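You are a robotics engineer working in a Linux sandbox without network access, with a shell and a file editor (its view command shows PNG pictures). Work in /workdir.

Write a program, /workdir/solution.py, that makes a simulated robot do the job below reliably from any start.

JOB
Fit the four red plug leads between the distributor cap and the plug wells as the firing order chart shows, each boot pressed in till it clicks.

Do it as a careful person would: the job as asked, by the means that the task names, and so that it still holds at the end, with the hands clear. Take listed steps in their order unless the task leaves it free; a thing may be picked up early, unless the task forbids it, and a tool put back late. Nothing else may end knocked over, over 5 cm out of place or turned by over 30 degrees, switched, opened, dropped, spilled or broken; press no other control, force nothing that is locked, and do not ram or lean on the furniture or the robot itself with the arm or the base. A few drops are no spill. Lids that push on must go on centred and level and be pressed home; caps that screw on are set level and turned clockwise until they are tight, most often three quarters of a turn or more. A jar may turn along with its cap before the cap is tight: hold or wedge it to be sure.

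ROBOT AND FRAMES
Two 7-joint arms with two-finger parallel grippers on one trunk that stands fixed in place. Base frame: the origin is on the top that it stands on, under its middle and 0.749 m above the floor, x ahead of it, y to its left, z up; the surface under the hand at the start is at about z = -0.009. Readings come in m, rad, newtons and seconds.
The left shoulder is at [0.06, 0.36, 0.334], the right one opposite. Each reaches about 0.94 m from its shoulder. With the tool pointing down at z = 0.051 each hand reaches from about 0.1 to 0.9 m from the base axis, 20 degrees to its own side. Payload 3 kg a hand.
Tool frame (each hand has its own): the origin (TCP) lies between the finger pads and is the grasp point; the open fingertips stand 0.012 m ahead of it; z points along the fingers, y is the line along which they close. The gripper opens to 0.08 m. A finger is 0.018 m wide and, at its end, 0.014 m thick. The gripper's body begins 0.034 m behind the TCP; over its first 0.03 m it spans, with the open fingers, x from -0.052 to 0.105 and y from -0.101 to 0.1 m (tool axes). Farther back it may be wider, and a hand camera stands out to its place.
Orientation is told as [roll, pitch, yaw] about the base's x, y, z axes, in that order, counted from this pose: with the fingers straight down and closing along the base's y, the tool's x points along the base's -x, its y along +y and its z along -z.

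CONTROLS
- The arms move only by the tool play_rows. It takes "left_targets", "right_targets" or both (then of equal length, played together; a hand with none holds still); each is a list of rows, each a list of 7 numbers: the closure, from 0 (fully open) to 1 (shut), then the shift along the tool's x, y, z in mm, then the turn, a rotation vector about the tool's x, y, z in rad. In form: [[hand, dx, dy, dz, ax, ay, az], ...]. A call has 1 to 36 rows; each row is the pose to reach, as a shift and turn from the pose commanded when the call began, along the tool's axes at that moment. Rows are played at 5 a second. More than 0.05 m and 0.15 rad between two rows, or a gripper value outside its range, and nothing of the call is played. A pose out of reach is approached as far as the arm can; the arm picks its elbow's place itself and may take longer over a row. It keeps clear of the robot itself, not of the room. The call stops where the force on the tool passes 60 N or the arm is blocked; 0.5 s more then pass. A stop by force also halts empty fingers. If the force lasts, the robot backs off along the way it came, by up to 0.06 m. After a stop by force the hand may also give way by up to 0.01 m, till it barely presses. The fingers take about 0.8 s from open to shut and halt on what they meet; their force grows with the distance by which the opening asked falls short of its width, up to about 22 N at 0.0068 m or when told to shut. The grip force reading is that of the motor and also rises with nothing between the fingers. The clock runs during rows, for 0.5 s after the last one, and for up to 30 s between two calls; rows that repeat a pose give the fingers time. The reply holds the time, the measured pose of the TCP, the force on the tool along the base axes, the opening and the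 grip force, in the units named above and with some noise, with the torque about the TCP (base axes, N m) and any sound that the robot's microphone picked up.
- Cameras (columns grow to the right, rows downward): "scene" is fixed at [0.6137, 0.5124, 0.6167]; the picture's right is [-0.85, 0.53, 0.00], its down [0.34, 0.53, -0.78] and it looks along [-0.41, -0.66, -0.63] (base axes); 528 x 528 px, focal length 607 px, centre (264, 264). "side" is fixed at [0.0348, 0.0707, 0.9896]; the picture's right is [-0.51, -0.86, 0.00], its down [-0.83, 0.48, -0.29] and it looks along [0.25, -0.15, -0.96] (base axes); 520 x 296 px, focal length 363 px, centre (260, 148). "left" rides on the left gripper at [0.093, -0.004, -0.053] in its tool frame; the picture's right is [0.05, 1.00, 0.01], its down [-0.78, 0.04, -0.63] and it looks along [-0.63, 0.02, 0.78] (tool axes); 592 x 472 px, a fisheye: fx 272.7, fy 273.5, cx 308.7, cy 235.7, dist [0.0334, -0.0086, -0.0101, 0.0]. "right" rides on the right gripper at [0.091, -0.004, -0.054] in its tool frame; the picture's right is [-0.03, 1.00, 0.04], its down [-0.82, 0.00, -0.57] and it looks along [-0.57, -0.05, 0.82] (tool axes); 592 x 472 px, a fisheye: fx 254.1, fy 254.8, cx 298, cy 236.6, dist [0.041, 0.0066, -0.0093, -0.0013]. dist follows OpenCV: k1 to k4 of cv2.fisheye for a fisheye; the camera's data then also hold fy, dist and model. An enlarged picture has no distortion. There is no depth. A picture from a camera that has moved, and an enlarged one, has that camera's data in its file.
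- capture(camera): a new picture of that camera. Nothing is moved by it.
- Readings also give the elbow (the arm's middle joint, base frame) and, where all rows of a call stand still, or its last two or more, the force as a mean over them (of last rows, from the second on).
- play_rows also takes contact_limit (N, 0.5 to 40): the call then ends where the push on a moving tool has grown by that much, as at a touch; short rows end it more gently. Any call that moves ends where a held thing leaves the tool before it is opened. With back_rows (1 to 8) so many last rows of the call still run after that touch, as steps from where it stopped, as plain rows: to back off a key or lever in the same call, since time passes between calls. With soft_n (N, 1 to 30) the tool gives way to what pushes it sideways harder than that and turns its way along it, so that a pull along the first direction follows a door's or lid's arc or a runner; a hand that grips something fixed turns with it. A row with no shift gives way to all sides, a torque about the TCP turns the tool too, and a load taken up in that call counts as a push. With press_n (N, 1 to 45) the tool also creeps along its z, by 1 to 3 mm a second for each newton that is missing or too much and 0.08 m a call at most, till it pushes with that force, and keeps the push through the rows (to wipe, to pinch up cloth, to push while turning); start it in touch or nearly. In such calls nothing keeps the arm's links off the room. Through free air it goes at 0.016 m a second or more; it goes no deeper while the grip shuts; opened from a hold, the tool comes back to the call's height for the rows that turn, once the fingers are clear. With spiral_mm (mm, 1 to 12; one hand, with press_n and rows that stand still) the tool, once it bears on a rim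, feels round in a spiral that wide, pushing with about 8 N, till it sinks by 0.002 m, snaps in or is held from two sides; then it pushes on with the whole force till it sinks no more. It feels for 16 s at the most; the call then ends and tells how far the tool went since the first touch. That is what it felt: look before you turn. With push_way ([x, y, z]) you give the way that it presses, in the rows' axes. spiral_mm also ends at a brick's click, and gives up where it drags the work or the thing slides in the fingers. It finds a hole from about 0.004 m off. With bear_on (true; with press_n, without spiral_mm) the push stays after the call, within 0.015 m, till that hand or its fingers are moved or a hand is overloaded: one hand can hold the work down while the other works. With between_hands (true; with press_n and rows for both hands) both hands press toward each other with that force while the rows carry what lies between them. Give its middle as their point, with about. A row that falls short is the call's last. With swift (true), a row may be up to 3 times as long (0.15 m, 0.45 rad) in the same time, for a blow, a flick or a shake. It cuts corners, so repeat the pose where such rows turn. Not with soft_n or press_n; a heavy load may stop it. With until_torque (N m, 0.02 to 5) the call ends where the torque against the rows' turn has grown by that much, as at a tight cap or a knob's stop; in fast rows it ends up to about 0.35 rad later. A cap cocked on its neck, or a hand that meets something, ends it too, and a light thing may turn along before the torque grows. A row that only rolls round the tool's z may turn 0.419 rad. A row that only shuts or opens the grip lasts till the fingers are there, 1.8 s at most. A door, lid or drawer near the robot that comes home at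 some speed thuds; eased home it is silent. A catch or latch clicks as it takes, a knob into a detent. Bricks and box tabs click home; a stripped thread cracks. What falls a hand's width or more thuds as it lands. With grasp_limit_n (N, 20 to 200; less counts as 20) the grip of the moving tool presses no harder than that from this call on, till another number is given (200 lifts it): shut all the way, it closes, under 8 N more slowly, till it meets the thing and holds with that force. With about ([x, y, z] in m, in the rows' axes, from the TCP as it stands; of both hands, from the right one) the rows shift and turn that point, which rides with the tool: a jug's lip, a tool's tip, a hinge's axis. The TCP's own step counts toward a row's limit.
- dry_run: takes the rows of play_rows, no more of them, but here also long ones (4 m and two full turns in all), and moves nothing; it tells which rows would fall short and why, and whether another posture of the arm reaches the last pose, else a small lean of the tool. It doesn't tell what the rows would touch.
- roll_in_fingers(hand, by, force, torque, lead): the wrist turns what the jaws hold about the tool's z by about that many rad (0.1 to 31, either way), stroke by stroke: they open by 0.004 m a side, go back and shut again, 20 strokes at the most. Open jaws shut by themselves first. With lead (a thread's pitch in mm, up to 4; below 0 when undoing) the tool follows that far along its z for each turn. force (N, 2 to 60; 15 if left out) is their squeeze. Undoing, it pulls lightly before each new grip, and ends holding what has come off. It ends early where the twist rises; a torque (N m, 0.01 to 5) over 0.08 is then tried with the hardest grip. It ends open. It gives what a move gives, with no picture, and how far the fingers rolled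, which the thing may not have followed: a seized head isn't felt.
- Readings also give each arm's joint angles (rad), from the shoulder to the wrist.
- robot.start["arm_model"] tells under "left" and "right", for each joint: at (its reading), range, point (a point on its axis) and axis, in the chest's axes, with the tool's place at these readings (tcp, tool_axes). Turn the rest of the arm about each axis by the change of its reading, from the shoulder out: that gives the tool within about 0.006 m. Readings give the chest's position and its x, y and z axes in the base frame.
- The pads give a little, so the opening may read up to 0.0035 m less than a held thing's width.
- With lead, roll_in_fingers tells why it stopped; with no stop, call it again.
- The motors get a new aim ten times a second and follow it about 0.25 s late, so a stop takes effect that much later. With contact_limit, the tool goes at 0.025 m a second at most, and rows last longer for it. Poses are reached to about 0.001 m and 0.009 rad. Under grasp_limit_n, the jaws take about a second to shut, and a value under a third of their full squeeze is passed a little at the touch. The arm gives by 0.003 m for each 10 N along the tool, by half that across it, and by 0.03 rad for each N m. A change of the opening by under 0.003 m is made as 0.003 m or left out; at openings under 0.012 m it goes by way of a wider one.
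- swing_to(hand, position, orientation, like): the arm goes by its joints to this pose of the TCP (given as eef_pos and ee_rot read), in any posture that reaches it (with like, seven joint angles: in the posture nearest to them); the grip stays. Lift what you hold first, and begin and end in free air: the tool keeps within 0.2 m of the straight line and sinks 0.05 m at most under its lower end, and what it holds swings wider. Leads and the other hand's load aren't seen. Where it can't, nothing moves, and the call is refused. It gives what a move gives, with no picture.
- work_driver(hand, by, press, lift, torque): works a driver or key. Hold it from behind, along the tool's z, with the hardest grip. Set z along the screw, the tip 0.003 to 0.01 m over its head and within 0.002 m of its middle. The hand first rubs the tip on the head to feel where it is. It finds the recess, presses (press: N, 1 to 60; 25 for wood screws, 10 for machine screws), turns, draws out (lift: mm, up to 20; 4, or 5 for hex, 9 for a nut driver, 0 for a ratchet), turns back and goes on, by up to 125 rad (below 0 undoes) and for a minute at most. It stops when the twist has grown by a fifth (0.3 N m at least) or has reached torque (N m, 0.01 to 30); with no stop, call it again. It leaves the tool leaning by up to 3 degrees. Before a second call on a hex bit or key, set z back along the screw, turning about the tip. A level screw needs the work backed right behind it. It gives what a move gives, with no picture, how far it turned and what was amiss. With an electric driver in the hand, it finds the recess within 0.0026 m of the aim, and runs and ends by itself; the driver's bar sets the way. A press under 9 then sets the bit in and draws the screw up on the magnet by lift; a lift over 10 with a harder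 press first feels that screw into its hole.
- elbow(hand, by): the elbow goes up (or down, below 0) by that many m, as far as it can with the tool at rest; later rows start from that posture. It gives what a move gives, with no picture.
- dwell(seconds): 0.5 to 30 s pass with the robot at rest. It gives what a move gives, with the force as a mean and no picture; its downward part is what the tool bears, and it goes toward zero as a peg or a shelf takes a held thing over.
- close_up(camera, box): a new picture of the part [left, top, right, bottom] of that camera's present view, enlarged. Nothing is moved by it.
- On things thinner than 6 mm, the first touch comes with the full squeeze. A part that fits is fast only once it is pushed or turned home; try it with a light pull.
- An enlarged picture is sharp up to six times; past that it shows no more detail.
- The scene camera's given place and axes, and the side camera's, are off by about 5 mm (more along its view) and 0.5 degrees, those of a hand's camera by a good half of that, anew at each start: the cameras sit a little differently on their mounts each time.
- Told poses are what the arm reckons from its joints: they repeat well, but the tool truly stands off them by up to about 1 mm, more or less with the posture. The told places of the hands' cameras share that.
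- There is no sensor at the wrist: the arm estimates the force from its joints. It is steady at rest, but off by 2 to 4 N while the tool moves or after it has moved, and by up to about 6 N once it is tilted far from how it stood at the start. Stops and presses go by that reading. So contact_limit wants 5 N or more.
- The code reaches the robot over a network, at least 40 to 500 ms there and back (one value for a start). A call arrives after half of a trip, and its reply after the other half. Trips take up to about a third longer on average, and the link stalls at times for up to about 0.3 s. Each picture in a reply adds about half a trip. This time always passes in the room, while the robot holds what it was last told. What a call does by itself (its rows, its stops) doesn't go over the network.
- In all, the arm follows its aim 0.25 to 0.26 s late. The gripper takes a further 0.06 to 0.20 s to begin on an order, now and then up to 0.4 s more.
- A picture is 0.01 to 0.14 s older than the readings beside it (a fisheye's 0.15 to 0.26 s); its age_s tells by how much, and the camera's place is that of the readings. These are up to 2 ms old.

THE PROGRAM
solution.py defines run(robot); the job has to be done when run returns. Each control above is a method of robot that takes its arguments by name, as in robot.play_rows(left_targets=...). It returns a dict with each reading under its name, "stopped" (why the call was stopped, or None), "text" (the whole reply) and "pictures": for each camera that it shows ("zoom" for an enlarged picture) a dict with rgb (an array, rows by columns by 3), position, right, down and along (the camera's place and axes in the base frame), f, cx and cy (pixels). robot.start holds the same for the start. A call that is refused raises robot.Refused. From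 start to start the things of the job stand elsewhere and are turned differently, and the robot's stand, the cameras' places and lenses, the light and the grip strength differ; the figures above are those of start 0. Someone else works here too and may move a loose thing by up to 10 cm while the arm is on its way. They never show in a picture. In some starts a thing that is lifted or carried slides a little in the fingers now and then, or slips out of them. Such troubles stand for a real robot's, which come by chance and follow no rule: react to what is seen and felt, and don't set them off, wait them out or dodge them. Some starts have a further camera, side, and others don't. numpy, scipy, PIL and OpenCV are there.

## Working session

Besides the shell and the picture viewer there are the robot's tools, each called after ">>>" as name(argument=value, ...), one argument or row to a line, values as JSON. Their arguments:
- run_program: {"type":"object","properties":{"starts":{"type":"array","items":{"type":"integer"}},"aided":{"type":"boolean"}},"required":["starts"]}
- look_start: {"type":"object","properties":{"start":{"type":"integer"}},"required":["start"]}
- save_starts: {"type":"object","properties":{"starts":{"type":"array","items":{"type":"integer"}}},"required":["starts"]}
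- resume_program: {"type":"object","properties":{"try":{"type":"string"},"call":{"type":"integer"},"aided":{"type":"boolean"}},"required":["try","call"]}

Start 0 reads:
time_s: 0.0
left_eef_pos: [0.5359, 0.0222, 0.3372]
left_ee_rot: [0.0, 0.0, 0.0]
left_ft_force: [0.0, 0.0, 0.0]
left_torque: [0.0, 0.0, 0.0]
left_width: 0.0799
left_gripper_force: 0.0
left_joint angles: [0.52, 0.103, 0.099, 1.925, -0.012, 1.114, 0.627]
left_elbow: [0.155, 0.296, 0.64]
right_eef_pos: [0.414, -0.3783, 0.2894]
right_ee_rot: [0.0, 0.0, 0.0]
right_ft_force: [0.0, 0.0, 0.0]
right_torque: [0.0, 0.0, 0.0]
right_width: 0.0799
right_gripper_force: 0.0
right_joint angles: [-0.127, -0.557, 0.075, 2.73, 0.049, 0.969, -0.091]
right_elbow: [-0.0359, -0.3409, 0.6462]
chest position: [-0.0, 0.0, 0.3338]
chest axes: [[1.0, 0.0, 0.0], [0.0, 1.0, 0.0], [0.0, 0.0, 1.0]]
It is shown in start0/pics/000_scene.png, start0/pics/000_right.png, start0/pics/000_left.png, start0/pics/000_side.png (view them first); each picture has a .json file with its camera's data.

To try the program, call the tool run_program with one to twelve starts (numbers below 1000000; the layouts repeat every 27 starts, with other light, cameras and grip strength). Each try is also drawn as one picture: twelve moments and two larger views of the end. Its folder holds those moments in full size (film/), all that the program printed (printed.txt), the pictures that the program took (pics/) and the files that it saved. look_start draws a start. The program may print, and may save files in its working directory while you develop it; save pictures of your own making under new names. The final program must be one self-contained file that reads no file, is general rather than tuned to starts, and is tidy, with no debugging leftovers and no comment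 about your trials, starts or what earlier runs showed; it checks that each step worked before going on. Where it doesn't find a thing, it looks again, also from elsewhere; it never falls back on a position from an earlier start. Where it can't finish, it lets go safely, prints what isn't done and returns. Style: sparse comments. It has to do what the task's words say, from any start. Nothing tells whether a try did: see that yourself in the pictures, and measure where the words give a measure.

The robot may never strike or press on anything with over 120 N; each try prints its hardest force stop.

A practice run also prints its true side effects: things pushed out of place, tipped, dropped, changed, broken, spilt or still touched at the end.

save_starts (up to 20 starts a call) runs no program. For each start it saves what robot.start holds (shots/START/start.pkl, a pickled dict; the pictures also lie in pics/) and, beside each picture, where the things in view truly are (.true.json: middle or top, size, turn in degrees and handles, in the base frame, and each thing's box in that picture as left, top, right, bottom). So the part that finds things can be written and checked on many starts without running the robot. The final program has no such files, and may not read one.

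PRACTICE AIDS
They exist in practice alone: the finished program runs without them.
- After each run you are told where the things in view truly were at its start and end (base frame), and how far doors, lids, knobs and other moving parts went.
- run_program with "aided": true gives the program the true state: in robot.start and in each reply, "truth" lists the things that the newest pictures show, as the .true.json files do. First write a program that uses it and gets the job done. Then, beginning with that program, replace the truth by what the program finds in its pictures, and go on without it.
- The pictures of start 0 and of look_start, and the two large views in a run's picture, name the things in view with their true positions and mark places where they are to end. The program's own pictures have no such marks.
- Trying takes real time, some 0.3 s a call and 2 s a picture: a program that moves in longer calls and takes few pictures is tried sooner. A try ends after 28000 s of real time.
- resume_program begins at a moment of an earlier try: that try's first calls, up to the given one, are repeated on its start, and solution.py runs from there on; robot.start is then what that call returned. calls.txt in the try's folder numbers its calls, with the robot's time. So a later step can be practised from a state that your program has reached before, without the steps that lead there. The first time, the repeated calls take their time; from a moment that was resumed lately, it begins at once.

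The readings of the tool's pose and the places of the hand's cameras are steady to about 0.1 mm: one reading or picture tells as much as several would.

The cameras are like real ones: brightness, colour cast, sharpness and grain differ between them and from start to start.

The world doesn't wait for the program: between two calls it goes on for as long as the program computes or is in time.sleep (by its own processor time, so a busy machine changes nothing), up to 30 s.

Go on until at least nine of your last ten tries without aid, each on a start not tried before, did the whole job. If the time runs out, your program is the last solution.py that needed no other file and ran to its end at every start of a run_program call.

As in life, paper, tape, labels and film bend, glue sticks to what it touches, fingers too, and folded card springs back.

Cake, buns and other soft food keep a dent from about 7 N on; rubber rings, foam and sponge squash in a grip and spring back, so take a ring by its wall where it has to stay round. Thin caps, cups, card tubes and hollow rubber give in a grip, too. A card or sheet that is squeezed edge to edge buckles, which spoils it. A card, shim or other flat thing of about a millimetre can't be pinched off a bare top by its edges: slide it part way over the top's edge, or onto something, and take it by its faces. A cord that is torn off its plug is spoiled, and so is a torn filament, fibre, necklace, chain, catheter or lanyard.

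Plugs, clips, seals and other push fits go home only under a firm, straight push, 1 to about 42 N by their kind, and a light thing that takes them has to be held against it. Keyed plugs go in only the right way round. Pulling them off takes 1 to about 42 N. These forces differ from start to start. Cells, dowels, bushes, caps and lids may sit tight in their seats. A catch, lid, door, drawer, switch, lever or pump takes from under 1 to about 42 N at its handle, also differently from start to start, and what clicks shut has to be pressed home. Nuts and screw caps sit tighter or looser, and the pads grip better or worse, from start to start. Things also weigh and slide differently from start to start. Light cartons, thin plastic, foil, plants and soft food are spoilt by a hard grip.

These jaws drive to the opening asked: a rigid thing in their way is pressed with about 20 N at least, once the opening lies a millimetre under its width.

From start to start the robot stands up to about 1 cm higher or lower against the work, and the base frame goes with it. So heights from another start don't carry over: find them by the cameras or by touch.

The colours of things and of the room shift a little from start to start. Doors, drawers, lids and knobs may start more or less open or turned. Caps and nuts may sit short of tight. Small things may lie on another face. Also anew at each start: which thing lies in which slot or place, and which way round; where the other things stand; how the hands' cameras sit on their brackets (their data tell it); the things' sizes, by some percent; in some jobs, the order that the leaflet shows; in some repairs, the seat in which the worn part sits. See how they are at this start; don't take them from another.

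```bash
cd /workdir && ls -laR . | head -50 && for f in start0/pics/*.json; do echo $f; cat $f; echo; done; nproc; free -g; python3 -V; pip list 2>/dev/null | head -50
```

```text
.:
total 16
drwxr-xr-x  4 agent agent 4096 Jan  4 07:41 .
drwxr-xr-x 22 root  root  4096 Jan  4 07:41 ..
drwxr-xr-x  2 agent agent 4096 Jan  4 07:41 pics
drwxr-xr-x  3 agent agent 4096 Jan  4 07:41 start0

./pics:
total 8
drwxr-xr-x 2 agent agent 4096 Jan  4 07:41 .
drwxr-xr-x 4 agent agent 4096 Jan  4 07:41 ..

./start0:
total 12
drwxr-xr-x 3 agent agent 4096 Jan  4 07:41 .
drwxr-xr-x 4 agent agent 4096 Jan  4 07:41 ..
drwxr-xr-x 2 agent agent 4096 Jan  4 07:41 pics

./start0/pics:
total 1524
drwxr-xr-x 2 agent agent   4096 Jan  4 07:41 .
drwxr-xr-x 3 agent agent   4096 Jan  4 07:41 ..
-rw-r--r-- 1 agent agent    269 Jan  1  1970 000_left.json
-rw-r--r-- 1 agent agent 385575 Jan  1  1970 000_left.png
-rw-r--r-- 1 agent agent    276 Jan  1  1970 000_right.json
-rw-r--r-- 1 agent agent 448610 Jan  1  1970 000_right.png
-rw-r--r-- 1 agent agent    197 Jan  1  1970 000_scene.json
-rw-r--r-- 1 agent agent 431398 Jan  1  1970 000_scene.png
-rw-r--r-- 1 agent agent    197 Jan  1  1970 000_side.json
-rw-r--r-- 1 agent agent 258091 Jan  1  1970 000_side.png
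start0/pics/000_left.json
{"position": [0.4419, 0.017, 0.391], "right": [-0.0462, 0.9989, -0.0098], "down": [0.778, 0.0422, 0.6269], "along": [0.6267, 0.0213, -0.779], "f": 272.7, "cx": 308.7, "cy": 235.7, "fy": 273.5, "dist": [0.0334, -0.0086, -0.0101, 0.0], "model": "fisheye", "age_s": 0.235}
start0/pics/000_right.json
{"position": [0.3221, -0.3825, 0.3425], "right": [0.0259, 0.9987, -0.0452], "down": [0.8217, 0.0045, 0.5699], "along": [0.5694, -0.0519, -0.8204], "f": 254.1, "cx": 298.0, "cy": 236.6, "fy": 254.8, "dist": [0.041, 0.0066, -0.0093, -0.0013], "model": "fisheye", "age_s": 0.167}
start0/pics/000_scene.json
{"position": [0.6137, 0.5124, 0.6167], "right": [-0.8463, 0.5327, 0.0], "down": [0.3352, 0.5325, -0.7773], "along": [-0.414, -0.6578, -0.6292], "f": 607.3, "cx": 264.0, "cy": 264.0, "age_s": 0.084}
start0/pics/000_side.json
{"position": [0.0348, 0.0707, 0.9896], "right": [-0.5063, -0.8624, 0.0], "down": [-0.8261, 0.485, -0.287], "along": [0.2475, -0.1453, -0.9579], "f": 363.1, "cx": 260.0, "cy": 148.0, "age_s": 0.085}
2
               total        used        free      shared  buff/cache   available
Mem:               3           0           3           0           0           3
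Swap:              0           0           0
Python 3.13.15
```

View /workdir/start0/pics/000_scene.png

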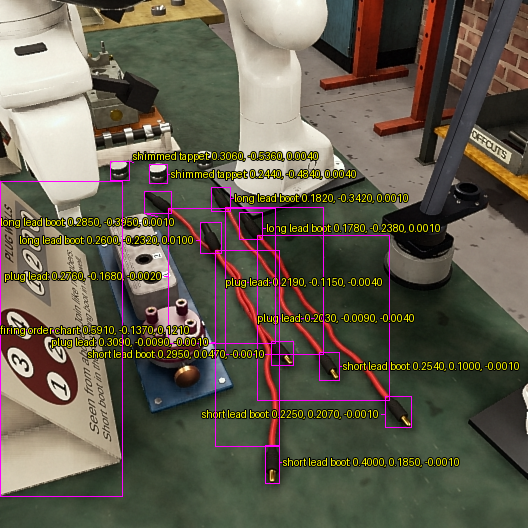

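View /workdir/start0/pics/000_right.png

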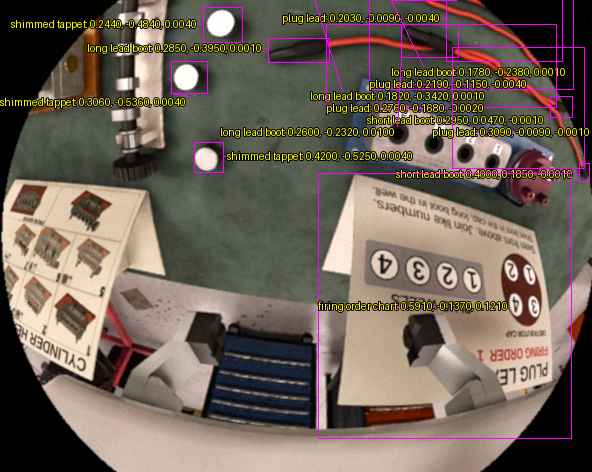

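View /workdir/start0/pics/000_left.png

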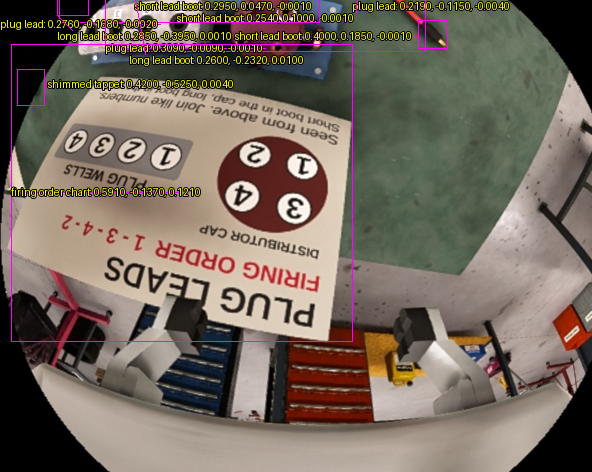

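View /workdir/start0/pics/000_side.png

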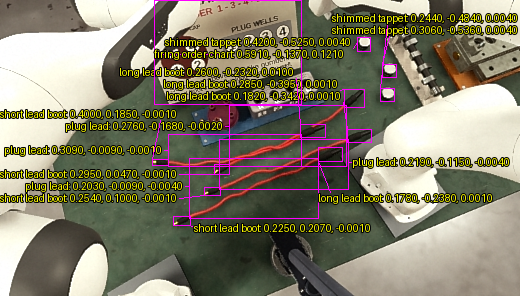

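>>> save_starts(
  starts=[0,1,2,3,4,5,6,7,8,9,10,11,12,13,14,15,16,17,18,19],
)

```text
shots/0: start.pkl, pics/000_scene.true.json, pics/000_right.true.json, pics/000_left.true.json, pics/000_side.true.json
shots/1: start.pkl, pics/000_scene.true.json, pics/000_right.true.json, pics/000_left.true.json, pics/000_side.true.json
shots/2: start.pkl, pics/000_scene.true.json, pics/000_right.true.json, pics/000_left.true.json, pics/000_side.true.json
shots/3: start.pkl, pics/000_scene.true.json, pics/000_right.true.json, pics/000_left.true.json, pics/000_side.true.json
shots/4: start.pkl, pics/000_scene.true.json, pics/000_right.true.json, pics/000_left.true.json, pics/000_side.true.json
shots/5: start.pkl, pics/000_scene.true.json, pics/000_right.true.json, pics/000_left.true.json, pics/000_side.true.json
shots/6: start.pkl, pics/000_scene.true.json, pics/000_right.true.json, pics/000_left.true.json, pics/000_side.true.json
shots/7: start.pkl, pics/000_scene.true.json, pics/000_right.true.json, pics/000_left.true.json, pics/000_side.true.json
shots/8: start.pkl, pics/000_scene.true.json, pics/000_right.true.json, pics/000_left.true.json, pics/000_side.true.json
shots/9: start.pkl, pics/000_scene.true.json, pics/000_right.true.json, pics/000_left.true.json, pics/000_side.true.json
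shots/10: start.pkl, pics/000_scene.true.json, pics/000_right.true.json, pics/000_left.true.json, pics/000_side.true.json
shots/11: start.pkl, pics/000_scene.true.json, pics/000_right.true.json, pics/000_left.true.json, pics/000_side.true.json
shots/12: start.pkl, pics/000_scene.true.json, pics/000_right.true.json, pics/000_left.true.json, pics/000_side.true.json
shots/13: start.pkl, pics/000_scene.true.json, pics/000_right.true.json, pics/000_left.true.json, pics/000_side.true.json
shots/14: start.pkl, pics/000_scene.true.json, pics/000_right.true.json, pics/000_left.true.json, pics/000_side.true.json
shots/15: start.pkl, pics/000_scene.true.json, pics/000_right.true.json, pics/000_left.true.json, pics/000_side.true.json
shots/16: start.pkl, pics/000_scene.true.json, pics/000_right.true.json, pics/000_left.true.json, pics/000_side.true.json
shots/17: start.pkl, pics/000_scene.true.json, pics/000_right.true.json, pics/000_left.true.json, pics/000_side.true.json
shots/18: start.pkl, pics/000_scene.true.json, pics/000_right.true.json, pics/000_left.true.json, pics/000_side.true.json
shots/19: start.pkl, pics/000_scene.true.json, pics/000_right.true.json, pics/000_left.true.json, pics/000_side.true.json
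```

```bash
cd /workdir; ls -R shots/0 ; for f in shots/0/pics/*.true.json; do echo $f; cat $f; echo; done; python3 -c "
import numpy, scipy, cv2, PIL; print(numpy.__version__, scipy.__version__, cv2.__version__, PIL.__version__)"; python3 -m pip list 2>/dev/null | head -50
```

```text
shots/0:
pics
start.pkl

shots/0/pics:
000_left.json
000_left.png
000_left.true.json
000_right.json
000_right.png
000_right.true.json
000_scene.json
000_scene.png
000_scene.true.json
000_side.json
000_side.png
000_side.true.json
shots/0/pics/000_left.true.json
{"time_s": 0.0, "things": [{"name": "plug lead", "centre": [0.203, -0.009, -0.004], "corners": [[0.182, -0.203, 0.001], [0.222, 0.185, -0.001], [0.222, 0.185, -0.001], [0.182, -0.203, 0.001]], "top_z": 0.002}, {"name": "short lead boot", "centre": [0.225, 0.207, -0.001], "size": [0.016, 0.016, 0.044], "yaw": -6.0, "tilt": 90, "foot_top_z": [-0.012, 0.009]}, {"name": "long lead boot", "centre": [0.178, -0.238, 0.001], "size": [0.02, 0.02, 0.07], "yaw": -6.0, "tilt": 90, "foot_top_z": [-0.012, 0.014]}, {"name": "plug lead", "centre": [0.219, -0.115, -0.004], "corners": [[0.187, -0.307, 0.001], [0.25, 0.078, -0.001], [0.25, 0.078, -0.001], [0.187, -0.307, 0.001]], "top_z": 0.002, "box": [352, -75, 362, -72]}, {"name": "short lead boot", "centre": [0.254, 0.1, -0.001], "size": [0.016, 0.016, 0.044], "yaw": -9.0, "tilt": 90, "foot_top_z": [-0.012, 0.009], "box": [360, -74, 399, -60]}, {"name": "long lead boot", "centre": [0.182, -0.342, 0.001], "size": [0.02, 0.02, 0.07], "yaw": -9.0, "tilt": 90, "foot_top_z": [-0.012, 0.014]}, {"name": "plug lead", "centre": [0.276, -0.168, -0.002], "corners": [[0.279, -0.361, 0.001], [0.295, 0.024, -0.001], [0.295, 0.024, -0.001], [0.279, -0.361, 0.001]], "top_z": 0.002, "box": [59, -77, 319, 22]}, {"name":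 "short lead boot", "centre": [0.295, 0.047, -0.001], "size": [0.016, 0.016, 0.044], "yaw": 5.0, "tilt": 91, "foot_top_z": [-0.011, 0.01], "box": [318, -58, 357, -45]}, {"name": "long lead boot", "centre": [0.285, -0.395, 0.001], "size": [0.02, 0.02, 0.07], "yaw": 11.0, "tilt": 90, "foot_top_z": [-0.012, 0.014], "box": [57, -17, 88, 15]}, {"name": "plug lead", "centre": [0.309, -0.009, -0.001], "corners": [[0.388, 0.167, -0.001], [0.388, 0.167, -0.001], [0.266, -0.198, 0.007], [0.266, -0.198, 0.007]], "top_z": 0.007, "box": [105, -69, 425, 51]}, {"name": "short lead boot", "centre": [0.4, 0.185, -0.001], "size": [0.016, 0.016, 0.044], "yaw": -33.0, "tilt": 90, "foot_top_z": [-0.012, 0.009], "box": [418, 20, 447, 48]}, {"name": "long lead boot", "centre": [0.26, -0.232, 0.01], "size": [0.02, 0.02, 0.07], "yaw": 0.0, "tilt": 95, "foot_top_z": [-0.007, 0.027], "box": [129, -51, 161, -35]}, {"name": "firing order chart", "centre": [0.591, -0.137, 0.121], "size": [0.411, 0.188, 0.26], "yaw": -103.0, "tilt": 0, "foot_top_z": [-0.009, 0.251], "box": [11, 44, 352, 341]}, {"name": "shimmed tappet", "centre": [0.42, -0.525, 0.004], "size": [0.034, 0.034, 0.026], "yaw": -53.0, "tilt": 0, "foot_top_z": [-0.009, 0.017], "box": [17, 69, 44, 105]}, {"name": "shimmed tappet", "centre": [0.306, -0.536, 0.004], "size": [0.034, 0.034, 0.026], "yaw": -110.0, "tilt": 0, "foot_top_z": [-0.009, 0.017]}, {"name": "shimmed tappet", "centre": [0.244, -0.484, 0.004], "size": [0.034, 0.034, 0.026], "yaw": -127.0, "tilt": 0, "foot_top_z": [-0.009, 0.017]}]}
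shots/0/pics/000_right.true.json
{"time_s": 0.0, "things": [{"name": "plug lead", "centre": [0.203, -0.009, -0.004], "corners": [[0.182, -0.203, 0.001], [0.222, 0.185, -0.001], [0.222, 0.185, -0.001], [0.182, -0.203, 0.001]], "top_z": 0.002, "box": [446, -12, 562, 61]}, {"name": "short lead boot", "centre": [0.225, 0.207, -0.001], "size": [0.016, 0.016, 0.044], "yaw": -6.0, "tilt": 90, "foot_top_z": [-0.012, 0.009]}, {"name": "long lead boot", "centre": [0.178, -0.238, 0.001], "size": [0.02, 0.02, 0.07], "yaw": -6.0, "tilt": 90, "foot_top_z": [-0.012, 0.014], "box": [391, -33, 456, 0]}, {"name": "plug lead", "centre": [0.219, -0.115, -0.004], "corners": [[0.187, -0.307, 0.001], [0.25, 0.078, -0.001], [0.25, 0.078, -0.001], [0.187, -0.307, 0.001]], "top_z": 0.002, "box": [369, -24, 573, 89]}, {"name": "short lead boot", "centre": [0.254, 0.1, -0.001], "size": [0.016, 0.016, 0.044], "yaw": -9.0, "tilt": 90, "foot_top_z": [-0.012, 0.009]}, {"name": "long lead boot", "centre": [0.182, -0.342, 0.001], "size": [0.02, 0.02, 0.07], "yaw": -9.0, "tilt": 90, "foot_top_z": [-0.012, 0.014], "box": [310, -37, 375, -14]}, {"name": "plug lead", "centre": [0.276, -0.168, -0.002], "corners": [[0.279, -0.361, 0.001], [0.295, 0.024, -0.001], [0.295, 0.024, -0.001], [0.279, -0.361, 0.001]], "top_z": 0.002, "box": [326, 24, 556, 107]}, {"name": "short lead boot", "centre": [0.295, 0.047, -0.001], "size": [0.016, 0.016, 0.044], "yaw": 5.0, "tilt": 91, "foot_top_z": [-0.011, 0.01], "box": [550, 96, 572, 117]}, {"name": "long lead boot", "centre": [0.285, -0.395, 0.001], "size": [0.02, 0.02, 0.07], "yaw": 11.0, "tilt": 90, "foot_top_z": [-0.012, 0.014], "box": [268, 38, 329, 62]}, {"name": "plug lead", "centre": [0.309, -0.009, -0.001], "corners": [[0.388, 0.167, -0.001], [0.388, 0.167, -0.001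], [0.266, -0.198, 0.007], [0.266, -0.198, 0.007]], "top_z": 0.007, "box": [452, 47, 584, 168]}, {"name": "short lead boot", "centre": [0.4, 0.185, -0.001], "size": [0.016, 0.016, 0.044], "yaw": -33.0, "tilt": 90, "foot_top_z": [-0.012, 0.009], "box": [579, 163, 589, 181]}, {"name": "long lead boot", "centre": [0.26, -0.232, 0.01], "size": [0.02, 0.02, 0.07], "yaw": 0.0, "tilt": 95, "foot_top_z": [-0.007, 0.027], "box": [401, 24, 458, 57]}, {"name": "firing order chart", "centre": [0.591, -0.137, 0.121], "size": [0.411, 0.188, 0.26], "yaw": -103.0, "tilt": 0, "foot_top_z": [-0.009, 0.251], "box": [318, 173, 571, 438]}, {"name": "shimmed tappet", "centre": [0.42, -0.525, 0.004], "size": [0.034, 0.034, 0.026], "yaw": -53.0, "tilt": 0, "foot_top_z": [-0.009, 0.017], "box": [194, 142, 223, 172]}, {"name": "shimmed tappet", "centre": [0.306, -0.536, 0.004], "size": [0.034, 0.034, 0.026], "yaw": -110.0, "tilt": 0, "foot_top_z": [-0.009, 0.017], "box": [171, 61, 207, 93]}, {"name": "shimmed tappet", "centre": [0.244, -0.484, 0.004], "size": [0.034, 0.034, 0.026], "yaw": -127.0, "tilt": 0, "foot_top_z": [-0.009, 0.017], "box": [203, 7, 242, 42]}]}
shots/0/pics/000_scene.true.json
{"time_s": 0.0, "things": [{"name": "plug lead", "centre": [0.203, -0.009, -0.004], "corners": [[0.182, -0.203, 0.001], [0.222, 0.185, -0.001], [0.222, 0.185, -0.001], [0.182, -0.203, 0.001]], "top_z": 0.002, "box": [257, 235, 389, 400]}, {"name": "short lead boot", "centre": [0.225, 0.207, -0.001], "size": [0.016, 0.016, 0.044], "yaw": -6.0, "tilt": 90, "foot_top_z": [-0.012, 0.009], "box": [385, 396, 411, 427]}, {"name": "long lead boot", "centre": [0.178, -0.238, 0.001], "size": [0.02, 0.02, 0.07], "yaw": -6.0, "tilt": 90, "foot_top_z": [-0.012, 0.014], "box": [239, 212, 262, 239]}, {"name": "plug lead",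 "centre": [0.219, -0.115, -0.004], "corners": [[0.187, -0.307, 0.001], [0.25, 0.078, -0.001], [0.25, 0.078, -0.001], [0.187, -0.307, 0.001]], "top_z": 0.002, "box": [225, 207, 323, 354]}, {"name": "short lead boot", "centre": [0.254, 0.1, -0.001], "size": [0.016, 0.016, 0.044], "yaw": -9.0, "tilt": 90, "foot_top_z": [-0.012, 0.009], "box": [319, 352, 339, 380]}, {"name": "long lead boot", "centre": [0.182, -0.342, 0.001], "size": [0.02, 0.02, 0.07], "yaw": -9.0, "tilt": 90, "foot_top_z": [-0.012, 0.014], "box": [211, 187, 230, 211]}, {"name": "plug lead", "centre": [0.276, -0.168, -0.002], "corners": [[0.279, -0.361, 0.001], [0.295, 0.024, -0.001], [0.295, 0.024, -0.001], [0.279, -0.361, 0.001]], "top_z": 0.002, "box": [168, 208, 275, 343]}, {"name": "short lead boot", "centre": [0.295, 0.047, -0.001], "size": [0.016, 0.016, 0.044], "yaw": 5.0, "tilt": 91, "foot_top_z": [-0.011, 0.01], "box": [271, 341, 293, 365]}, {"name": "long lead boot", "centre": [0.285, -0.395, 0.001], "size": [0.02, 0.02, 0.07], "yaw": 11.0, "tilt": 90, "foot_top_z": [-0.012, 0.014], "box": [144, 191, 171, 213]}, {"name": "plug lead", "centre": [0.309, -0.009, -0.001], "corners": [[0.388, 0.167, -0.001], [0.388, 0.167, -0.001], [0.266, -0.198, 0.007], [0.266, -0.198, 0.007]], "top_z": 0.007, "box": [215, 250, 279, 446]}, {"name": "short lead boot", "centre": [0.4, 0.185, -0.001], "size": [0.016, 0.016, 0.044], "yaw": -33.0, "tilt": 90, "foot_top_z": [-0.012, 0.009], "box": [265, 445, 279, 483]}, {"name": "long lead boot", "centre": [0.26, -0.232, 0.01], "size": [0.02, 0.02, 0.07], "yaw": 0.0, "tilt": 95, "foot_top_z": [-0.007, 0.027], "box": [200, 222, 221, 253]}, {"name": "firing order chart", "centre": [0.591, -0.137, 0.121], "size": [0.411, 0.188, 0.26], "yaw": -103.0, "tilt": 0, "foot_top_z":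 [-0.009, 0.251], "box": [0, 181, 122, 496]}, {"name": "shimmed tappet", "centre": [0.42, -0.525, 0.004], "size": [0.034, 0.034, 0.026], "yaw": -53.0, "tilt": 0, "foot_top_z": [-0.009, 0.017]}, {"name": "shimmed tappet", "centre": [0.306, -0.536, 0.004], "size": [0.034, 0.034, 0.026], "yaw": -110.0, "tilt": 0, "foot_top_z": [-0.009, 0.017], "box": [110, 161, 129, 180]}, {"name": "shimmed tappet", "centre": [0.244, -0.484, 0.004], "size": [0.034, 0.034, 0.026], "yaw": -127.0, "tilt": 0, "foot_top_z": [-0.009, 0.017], "box": [149, 164, 167, 183]}]}
shots/0/pics/000_side.true.json
{"time_s": 0.0, "things": [{"name": "plug lead", "centre": [0.203, -0.009, -0.004], "corners": [[0.182, -0.203, 0.001], [0.222, 0.185, -0.001], [0.222, 0.185, -0.001], [0.182, -0.203, 0.001]], "top_z": 0.002, "box": [189, 158, 318, 218]}, {"name": "short lead boot", "centre": [0.225, 0.207, -0.001], "size": [0.016, 0.016, 0.044], "yaw": -6.0, "tilt": 90, "foot_top_z": [-0.012, 0.009], "box": [173, 216, 190, 225]}, {"name": "long lead boot", "centre": [0.178, -0.238, 0.001], "size": [0.02, 0.02, 0.07], "yaw": -6.0, "tilt": 90, "foot_top_z": [-0.012, 0.014], "box": [318, 147, 342, 161]}, {"name": "plug lead", "centre": [0.219, -0.115, -0.004], "corners": [[0.187, -0.307, 0.001], [0.25, 0.078, -0.001], [0.25, 0.078, -0.001], [0.187, -0.307, 0.001]], "top_z": 0.002, "box": [219, 139, 348, 189]}, {"name": "short lead boot", "centre": [0.254, 0.1, -0.001], "size": [0.016, 0.016, 0.044], "yaw": -9.0, "tilt": 90, "foot_top_z": [-0.012, 0.009], "box": [204, 187, 220, 195]}, {"name": "long lead boot", "centre": [0.182, -0.342, 0.001], "size": [0.02, 0.02, 0.07], "yaw": -9.0, "tilt": 90, "foot_top_z": [-0.012, 0.014], "box": [347, 129, 371, 142]}, {"name": "plug lead", "centre": [0.276, -0.168, -0.002], "corners":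 [[0.279, -0.361, 0.001], [0.295, 0.024, -0.001], [0.295, 0.024, -0.001], [0.279, -0.361, 0.001]], "top_z": 0.002, "box": [229, 105, 346, 166]}, {"name": "short lead boot", "centre": [0.295, 0.047, -0.001], "size": [0.016, 0.016, 0.044], "yaw": 5.0, "tilt": 91, "foot_top_z": [-0.011, 0.01], "box": [214, 164, 229, 174]}, {"name": "long lead boot", "centre": [0.285, -0.395, 0.001], "size": [0.02, 0.02, 0.07], "yaw": 11.0, "tilt": 90, "foot_top_z": [-0.012, 0.014], "box": [344, 89, 364, 107]}, {"name": "plug lead", "centre": [0.309, -0.009, -0.001], "corners": [[0.388, 0.167, -0.001], [0.388, 0.167, -0.001], [0.266, -0.198, 0.007], [0.266, -0.198, 0.007]], "top_z": 0.007, "box": [168, 134, 301, 166]}, {"name": "short lead boot", "centre": [0.4, 0.185, -0.001], "size": [0.016, 0.016, 0.044], "yaw": -33.0, "tilt": 90, "foot_top_z": [-0.012, 0.009], "box": [152, 159, 168, 165]}, {"name": "long lead boot", "centre": [0.26, -0.232, 0.01], "size": [0.02, 0.02, 0.07], "yaw": 0.0, "tilt": 95, "foot_top_z": [-0.007, 0.027], "box": [300, 124, 325, 137]}, {"name": "firing order chart", "centre": [0.591, -0.137, 0.121], "size": [0.411, 0.188, 0.26], "yaw": -103.0, "tilt": 0, "foot_top_z": [-0.009, 0.251], "box": [154, 0, 301, 104]}, {"name": "shimmed tappet", "centre": [0.42, -0.525, 0.004], "size": [0.034, 0.034, 0.026], "yaw": -53.0, "tilt": 0, "foot_top_z": [-0.009, 0.017], "box": [357, 37, 370, 51]}, {"name": "shimmed tappet", "centre": [0.306, -0.536, 0.004], "size": [0.034, 0.034, 0.026], "yaw": -110.0, "tilt": 0, "foot_top_z": [-0.009, 0.017], "box": [382, 64, 396, 77]}, {"name": "shimmed tappet", "centre": [0.244, -0.484, 0.004], "size": [0.034, 0.034, 0.026], "yaw": -127.0, "tilt": 0, "foot_top_z": [-0.009, 0.017], "box": [380, 88, 394, 101]}]}
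2.3.5 1.16.1 4.12.0 12.3.0
```

>>> save_starts(
  starts=[20,21,22,23,24,25,26,27,28,29,30,54],
)

```text
shots/20: start.pkl, pics/000_scene.true.json, pics/000_right.true.json, pics/000_left.true.json, pics/000_side.true.json
shots/21: start.pkl, pics/000_scene.true.json, pics/000_right.true.json, pics/000_left.true.json, pics/000_side.true.json
shots/22: start.pkl, pics/000_scene.true.json, pics/000_right.true.json, pics/000_left.true.json, pics/000_side.true.json
shots/23: start.pkl, pics/000_scene.true.json, pics/000_right.true.json, pics/000_left.true.json, pics/000_side.true.json
shots/24: start.pkl, pics/000_scene.true.json, pics/000_right.true.json, pics/000_left.true.json, pics/000_side.true.json
shots/25: start.pkl, pics/000_scene.true.json, pics/000_right.true.json, pics/000_left.true.json, pics/000_side.true.json
shots/26: start.pkl, pics/000_scene.true.json, pics/000_right.true.json, pics/000_left.true.json, pics/000_side.true.json
shots/27: start.pkl, pics/000_scene.true.json, pics/000_right.true.json, pics/000_left.true.json, pics/000_side.true.json
shots/28: start.pkl, pics/000_scene.true.json, pics/000_right.true.json, pics/000_left.true.json, pics/000_side.true.json
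shots/29: start.pkl, pics/000_scene.true.json, pics/000_right.true.json, pics/000_left.true.json, pics/000_side.true.json
shots/30: start.pkl, pics/000_scene.true.json, pics/000_right.true.json, pics/000_left.true.json, pics/000_side.true.json
shots/54: start.pkl, pics/000_scene.true.json, pics/000_right.true.json, pics/000_left.true.json, pics/000_side.true.json
```

```bash
cd /workdir && mkdir -p dev && cat > dev/ov.py <<'E'
import pickle, numpy as np, cv2, json, glob
s=pickle.load(open('shots/0/start.pkl','rb'))
for k,v in s.items():
    if k=='pictures':
        for c,p in v.items(): print(c,{a:(b if a!='rgb' else b.shape) for a,b in p.items()})
    else: print(k,v)
E
python3 dev/ov.py
```

```text
stopped None
text time_s: 0.0
left_eef_pos: [0.5359, 0.0222, 0.3372]
left_ee_rot: [0.0, 0.0, 0.0]
left_ft_force: [0.0, 0.0, 0.0]
left_torque: [0.0, 0.0, 0.0]
left_width: 0.0799
left_gripper_force: 0.0
left_joint angles: [0.52, 0.103, 0.099, 1.925, -0.012, 1.114, 0.627]
left_elbow: [0.155, 0.296, 0.64]
right_eef_pos: [0.414, -0.3783, 0.2894]
right_ee_rot: [0.0, 0.0, 0.0]
right_ft_force: [0.0, 0.0, 0.0]
right_torque: [0.0, 0.0, 0.0]
right_width: 0.0799
right_gripper_force: 0.0
right_joint angles: [-0.127, -0.557, 0.075, 2.73, 0.049, 0.969, -0.091]
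right_elbow: [-0.0359, -0.3409, 0.6462]
chest position: [-0.0, 0.0, 0.3338]
chest axes: [[1.0, 0.0, 0.0], [0.0, 1.0, 0.0], [0.0, 0.0, 1.0]]
time_s 0.0
left_eef_pos [0.5359, 0.0222, 0.3372]
left_ee_rot [0.0, 0.0, 0.0]
left_ft_force [0.0, 0.0, 0.0]
left_torque [0.0, 0.0, 0.0]
left_width 0.0799
left_gripper_force 0.0
left_joint angles [0.52, 0.103, 0.099, 1.925, -0.012, 1.114, 0.627]
left_elbow [0.155, 0.296, 0.64]
right_eef_pos [0.414, -0.3783, 0.2894]
right_ee_rot [0.0, 0.0, 0.0]
right_ft_force [0.0, 0.0, 0.0]
right_torque [0.0, 0.0, 0.0]
right_width 0.0799
right_gripper_force 0.0
right_joint angles [-0.127, -0.557, 0.075, 2.73, 0.049, 0.969, -0.091]
right_elbow [-0.0359, -0.3409, 0.6462]
chest position [-0.0, 0.0, 0.3338]
chest axes [[1.0, 0.0, 0.0], [0.0, 1.0, 0.0], [0.0, 0.0, 1.0]]
scene {'position': array([0.6137, 0.5124, 0.6167]), 'right': array([-0.8463,  0.5327,  0.    ]), 'down': array([ 0.3352,  0.5325, -0.7773]), 'along': array([-0.414 , -0.6578, -0.6292]), 'f': 607.3, 'cx': 264.0, 'cy': 264.0, 'age_s': 0.084, 'rgb': (528, 528, 3)}
right {'position': array([ 0.3221, -0.3825,  0.3425]), 'right': array([ 0.0259,  0.9987, -0.0452]), 'down': array([0.8217, 0.0045, 0.5699]), 'along': array([ 0.5694, -0.0519, -0.8204]), 'f': 254.1, 'cx': 298.0, 'cy': 236.6, 'fy': 254.8, 'dist': array([ 0.041 ,  0.0066, -0.0093, -0.0013]), 'model': 'fisheye', 'age_s': 0.167, 'rgb': (472, 592, 3)}
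left {'position': array([0.4419, 0.017 , 0.391 ]), 'right': array([-0.0462,  0.9989, -0.0098]), 'down': array([0.778 , 0.0422, 0.6269]), 'along': array([ 0.6267,  0.0213, -0.779 ]), 'f': 272.7, 'cx': 308.7, 'cy': 235.7, 'fy': 273.5, 'dist': array([ 0.0334, -0.0086, -0.0101,  0.    ]), 'model': 'fisheye', 'age_s': 0.235, 'rgb': (472, 592, 3)}
side {'position': array([0.0348, 0.0707, 0.9896]), 'right': array([-0.5063, -0.8624,  0.    ]), 'down': array([-0.8261,  0.485 , -0.287 ]), 'along': array([ 0.2475, -0.1453, -0.9579]), 'f': 363.1, 'cx': 260.0, 'cy': 148.0, 'age_s': 0.085, 'rgb': (296, 520, 3)}
arm_model {'left': {'at': [0.52098, 0.1035, 0.10001, 1.92545, -0.01152, 1.11352, 0.6257], 'range': [[-2.86234, 2.86234], [-1.72788, 1.72788], [-2.86234, 2.86234], [0.10472, 3.03687], [-2.86234, 2.86234], [-0.57596, 3.12414], [-3.64774, 2.07694]], 'point': [[0.06, 0.36, 0.0], [0.06, 0.36, 0.0], [0.0883, 0.3437, 0.3143], [0.155, 0.296, 0.3059], [0.4644, 0.0737, 0.2102], [0.4644, 0.0737, 0.2102], [0.5357, 0.0222, 0.1032]], 'axis': [[0.0, 0.0, -1.0], [0.4977, 0.8673, 0.0], [-0.0896, 0.0514, -0.9946], [0.5814, 0.8135, -0.0103], [-0.7272, 0.5253, 0.4418], [0.5856, 0.8106, 0.0001], [0.0003, -0.0003, 1.0]], 'slides': [False, False, False, False, False, False, False], 'tcp': [0.5357, 0.0222, 0.0032], 'tool_axes': [[-1.0, -0.0001, 0.0003], [-0.0001, 1.0, 0.0003], [-0.0003, 0.0003, -1.0]]}, 'right': {'at': [-0.12741, -0.55746, 0.07522, 2.729, 0.04852, 0.96901, -0.09058], 'range': [[-2.86234, 2.86234], [-1.72788, 1.72788], [-2.86234, 2.86234], [0.10472, 3.03687], [-2.86234, 2.86234], [-0.57596, 3.12414], [-3.64774, 2.07694]], 'point': [[0.06, -0.36, 0.0], [0.06, -0.36, 0.0], [-0.1058, -0.3388, 0.2682], [-0.0358, -0.3415, 0.3117], [0.3263, -0.3704, 0.1624], [0.3263, -0.3704, 0.1624], [0.414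, -0.3784, 0.0554]], 'axis': [[0.0, 0.0, 1.0], [0.127, 0.9919, 0.0], [-0.5248, 0.0672, 0.8486], [0.0633, 0.9972, -0.0398], [0.8211, -0.0747, -0.5659], [0.0907, 0.9959, 0.0002], [0.0003, 0.0001, -1.0]], 'slides': [False, False, False, False, False, False, False], 'tcp': [0.414, -0.3784, -0.0446], 'tool_axes': [[-1.0, 0.0003, -0.0003], [0.0003, 1.0, 0.0001], [0.0003, 0.0001, -1.0]]}}
```

```bash
cd /workdir && cat > dev/mont.py <<'E'
import pickle, numpy as np, cv2, json, glob,sys
def mont(ims,n):
    h=max(i.shape[0] for i in ims); w=max(i.shape[1] for i in ims)
    r=(len(ims)+n-1)//n
    M=np.zeros((r*h,n*w,3),np.uint8)
    for k,i in enumerate(ims):
        M[k//n*h:k//n*h+i.shape[0],k%n*w:k%n*w+i.shape[1]]=i
    return M
if __name__=='__main__':
  for g in range(3):
    ims=[]
    for k in range(g*9,g*9+9):
        s=pickle.load(open(f'shots/{k}/start.pkl','rb'))
        im=s['pictures']['scene']['rgb'][:,:,::-1].copy()
        cv2.putText(im,str(k),(10,30),0,1,(0,255,255),2)
        ims.append(im)
    cv2.imwrite(f'dev/m{g}.png',mont(ims,3))
  for k in list(range(31))+[54]:
    s=pickle.load(open(f'shots/{k}/start.pkl','rb'))
    p=s['pictures']
    print(k,s['left_eef_pos'],s['right_eef_pos'],list(p), p['scene']['position'],p['scene']['f'],p['scene']['rgb'].shape,p['left']['f'],p['right']['f'], s['chest position'])
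E
python3 dev/mont.py
```

```text
0 [0.5359, 0.0222, 0.3372] [0.414, -0.3783, 0.2894] ['scene', 'right', 'left', 'side'] [0.6137 0.5124 0.6167] 607.3 (528, 528, 3) 272.7 254.1 [-0.0, 0.0, 0.3338]
1 [0.4792, 0.334, 0.28] [0.576, -0.1657, 0.315] ['scene', 'right', 'left', 'side'] [ 0.1717 -0.5997  0.7192] 570.5 (528, 528, 3) 266.1 289.5 [-0.0, 0.0, 0.334]
2 [0.5773, 0.1824, 0.3138] [0.4962, -0.3591, 0.2797] ['scene', 'right', 'left', 'side'] [0.4108 0.5871 0.7538] 649.1 (528, 528, 3) 252.0 254.3 [-0.0001, -0.0001, 0.334]
3 [0.5967, 0.1601, 0.3744] [0.5766, -0.3175, 0.28] ['scene', 'right', 'left', 'side'] [0.4461 0.5783 0.8044] 631.4 (528, 528, 3) 256.3 259.6 [0.0, -0.0, 0.3341]
4 [0.5907, 0.249, 0.2875] [0.5574, -0.1597, 0.2747] ['scene', 'right', 'left', 'side'] [ 0.1401 -0.6504  0.6077] 604.1 (528, 528, 3) 252.8 260.0 [0.0, 0.0001, 0.3338]
5 [0.5975, 0.1309, 0.3318] [0.4984, -0.2411, 0.277] ['scene', 'right', 'left', 'side'] [ 0.0544 -0.8565  0.9564] 725.3 (528, 528, 3) 265.0 280.2 [-0.0001, -0.0002, 0.3338]
6 [0.5422, 0.0971, 0.3004] [0.56, -0.38, 0.3131] ['scene', 'right', 'left', 'side'] [ 0.2032 -1.0117  0.9894] 725.3 (528, 528, 3) 272.9 249.9 [-0.0001, -0.0, 0.334]
7 [0.6293, 0.2223, 0.3226] [0.524, -0.2691, 0.2822] ['scene', 'right', 'left', 'side'] [0.4608 0.7208 0.6747] 471.7 (528, 528, 3) 270.9 271.7 [0.0001, -0.0001, 0.3341]
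8 [0.5669, 0.2388, 0.3504] [0.4906, -0.159, 0.302] ['scene', 'right', 'left', 'side'] [ 0.9696 -0.1088  0.6041] 539.9 (528, 528, 3) 249.6 268.8 [0.0, -0.0001, 0.3339]
9 [0.5902, 0.2558, 0.3004] [0.6149, -0.2475, 0.3032] ['scene', 'right', 'left', 'side'] [0.521  0.6523 0.7981] 725.3 (528, 528, 3) 283.8 276.0 [-0.0, -0.0002, 0.3341]
10 [0.4485, 0.5004, 0.3067] [0.5514, 0.0982, 0.3353] ['scene', 'right', 'left', 'side'] [0.0394 0.8276 0.7212] 505.5 (528, 528, 3) 280.4 263.0 [-0.0001, 0.0001, 0.3341]
11 [0.5636, 0.1151, 0.311] [0.4678, -0.2639, 0.3488] ['scene', 'right', 'left', 'side'] [0.1296 0.5966 0.7191] 695.0 (528, 528, 3) 254.9 253.9 [0.0, -0.0, 0.3341]
12 [0.5807, 0.1708, 0.3033] [0.4947, -0.19, 0.2858] ['scene', 'right', 'left', 'side'] [ 0.0842 -0.5712  0.787 ] 725.3 (528, 528, 3) 275.0 264.4 [0.0002, -0.0001, 0.334]
13 [0.612, 0.1325, 0.3034] [0.4462, -0.3111, 0.2912] ['scene', 'right', 'left', 'side'] [ 0.7724 -0.1519  0.8458] 619.9 (528, 528, 3) 249.7 263.1 [-0.0002, -0.0001, 0.334]
14 [0.6329, 0.1399, 0.3322] [0.4901, -0.3089, 0.2934] ['scene', 'right', 'left', 'side'] [0.418  0.0889 1.0169] 725.3 (528, 528, 3) 272.8 261.5 [-0.0, -0.0001, 0.3339]
15 [0.5562, 0.1509, 0.2979] [0.4945, -0.3392, 0.329] ['scene', 'right', 'left', 'side'] [0.1025 0.6921 0.6552] 556.7 (528, 528, 3) 268.4 273.7 [0.0, 0.0, 0.3339]
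16 [0.5403, 0.0781, 0.2748] [0.5261, -0.3839, 0.3739] ['scene', 'right', 'left', 'side'] [ 0.9695 -0.4239  0.6396] 594.3 (528, 528, 3) 268.6 263.1 [-0.0, 0.0001, 0.3342]
17 [0.5822, 0.2225, 0.296] [0.59, -0.2059, 0.3536] ['scene', 'right', 'left', 'side'] [ 0.2346 -0.6583  0.784 ] 550.7 (528, 528, 3) 272.3 283.4 [0.0, -0.0, 0.3341]
18 [0.6091, 0.0674, 0.3086] [0.4961, -0.3893, 0.2846] ['scene', 'right', 'left', 'side'] [0.5985 0.5859 0.624 ] 587.2 (528, 528, 3) 268.0 281.1 [-0.0, -0.0001, 0.334]
19 [0.5393, 0.3494, 0.2708] [0.5484, -0.1048, 0.2745] ['scene', 'right', 'left', 'side'] [0.1133 0.6244 0.8135] 725.3 (528, 528, 3) 275.0 272.7 [-0.0001, 0.0, 0.334]
20 [0.5354, 0.2047, 0.3495] [0.5957, -0.2012, 0.3479] ['scene', 'right', 'left', 'side'] [0.1248 0.6155 0.7758] 561.7 (528, 528, 3) 255.1 258.2 [-0.0, 0.0001, 0.334]
21 [0.4065, 0.5352, 0.3786] [0.4783, 0.0814, 0.3633] ['scene', 'right', 'left', 'side'] [-0.0565 -0.222   0.8963] 464.7 (528, 528, 3) 258.4 253.8 [-0.0, -0.0001, 0.334]
22 [0.6794, 0.1648, 0.3382] [0.442, -0.3017, 0.3479] ['scene', 'right', 'left', 'side'] [-0.3389  0.4374  1.1667] 692.7 (528, 528, 3) 286.2 265.1 [0.0001, 0.0001, 0.334]
23 [0.621, 0.2771, 0.3203] [0.5296, -0.2099, 0.3063] ['scene', 'right', 'left', 'side'] [0.2726 0.6434 0.8167] 556.2 (528, 528, 3) 297.9 264.3 [-0.0, 0.0, 0.3338]
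24 [0.5167, 0.3629, 0.3481] [0.5339, -0.1037, 0.3519] ['scene', 'right', 'left', 'side'] [ 0.5515 -0.5544  0.7953] 725.3 (528, 528, 3) 270.5 275.4 [-0.0001, -0.0001, 0.3339]
25 [0.5138, 0.16, 0.297] [0.4707, -0.2413, 0.3322] ['scene', 'right', 'left', 'side'] [0.2943 0.5647 0.8081] 616.5 (528, 528, 3) 269.5 266.7 [-0.0001, 0.0, 0.3341]
26 [0.5451, -0.0617, 0.2924] [0.3689, -0.4402, 0.2706] ['scene', 'right', 'left', 'side'] [-0.1421  0.1724  0.8388] 539.3 (528, 528, 3) 267.8 256.9 [-0.0, 0.0, 0.3339]
27 [0.5579, -0.0442, 0.2941] [0.4559, -0.4808, 0.3674] ['scene', 'right', 'left', 'side'] [0.1928 0.6251 0.7386] 725.3 (528, 528, 3) 252.0 266.8 [-0.0, 0.0001, 0.3342]
28 [0.5214, 0.3269, 0.3045] [0.5996, -0.1881, 0.3178] ['scene', 'right', 'left', 'side'] [ 0.2118 -0.6184  0.7367] 508.9 (528, 528, 3) 279.9 258.2 [-0.0001, -0.0, 0.3341]
29 [0.6229, 0.187, 0.3327] [0.5306, -0.4184, 0.3278] ['scene', 'right', 'left', 'side'] [ 0.8205 -0.4034  0.8293] 678.9 (528, 528, 3) 258.8 248.8 [-0.0001, -0.0, 0.3339]
30 [0.5321, 0.1938, 0.36] [0.5675, -0.3048, 0.3302] ['scene', 'right', 'left', 'side'] [ 0.9806 -0.2889  0.6334] 513.2 (528, 528, 3) 267.7 255.3 [0.0001, 0.0001, 0.3341]
54 [0.5306, 0.0323, 0.2886] [0.4272, -0.5307, 0.3705] ['scene', 'right', 'left', 'side'] [0.6153 0.5384 0.709 ] 706.2 (528, 528, 3) 265.4 278.7 [-0.0001, 0.0, 0.3341]
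```

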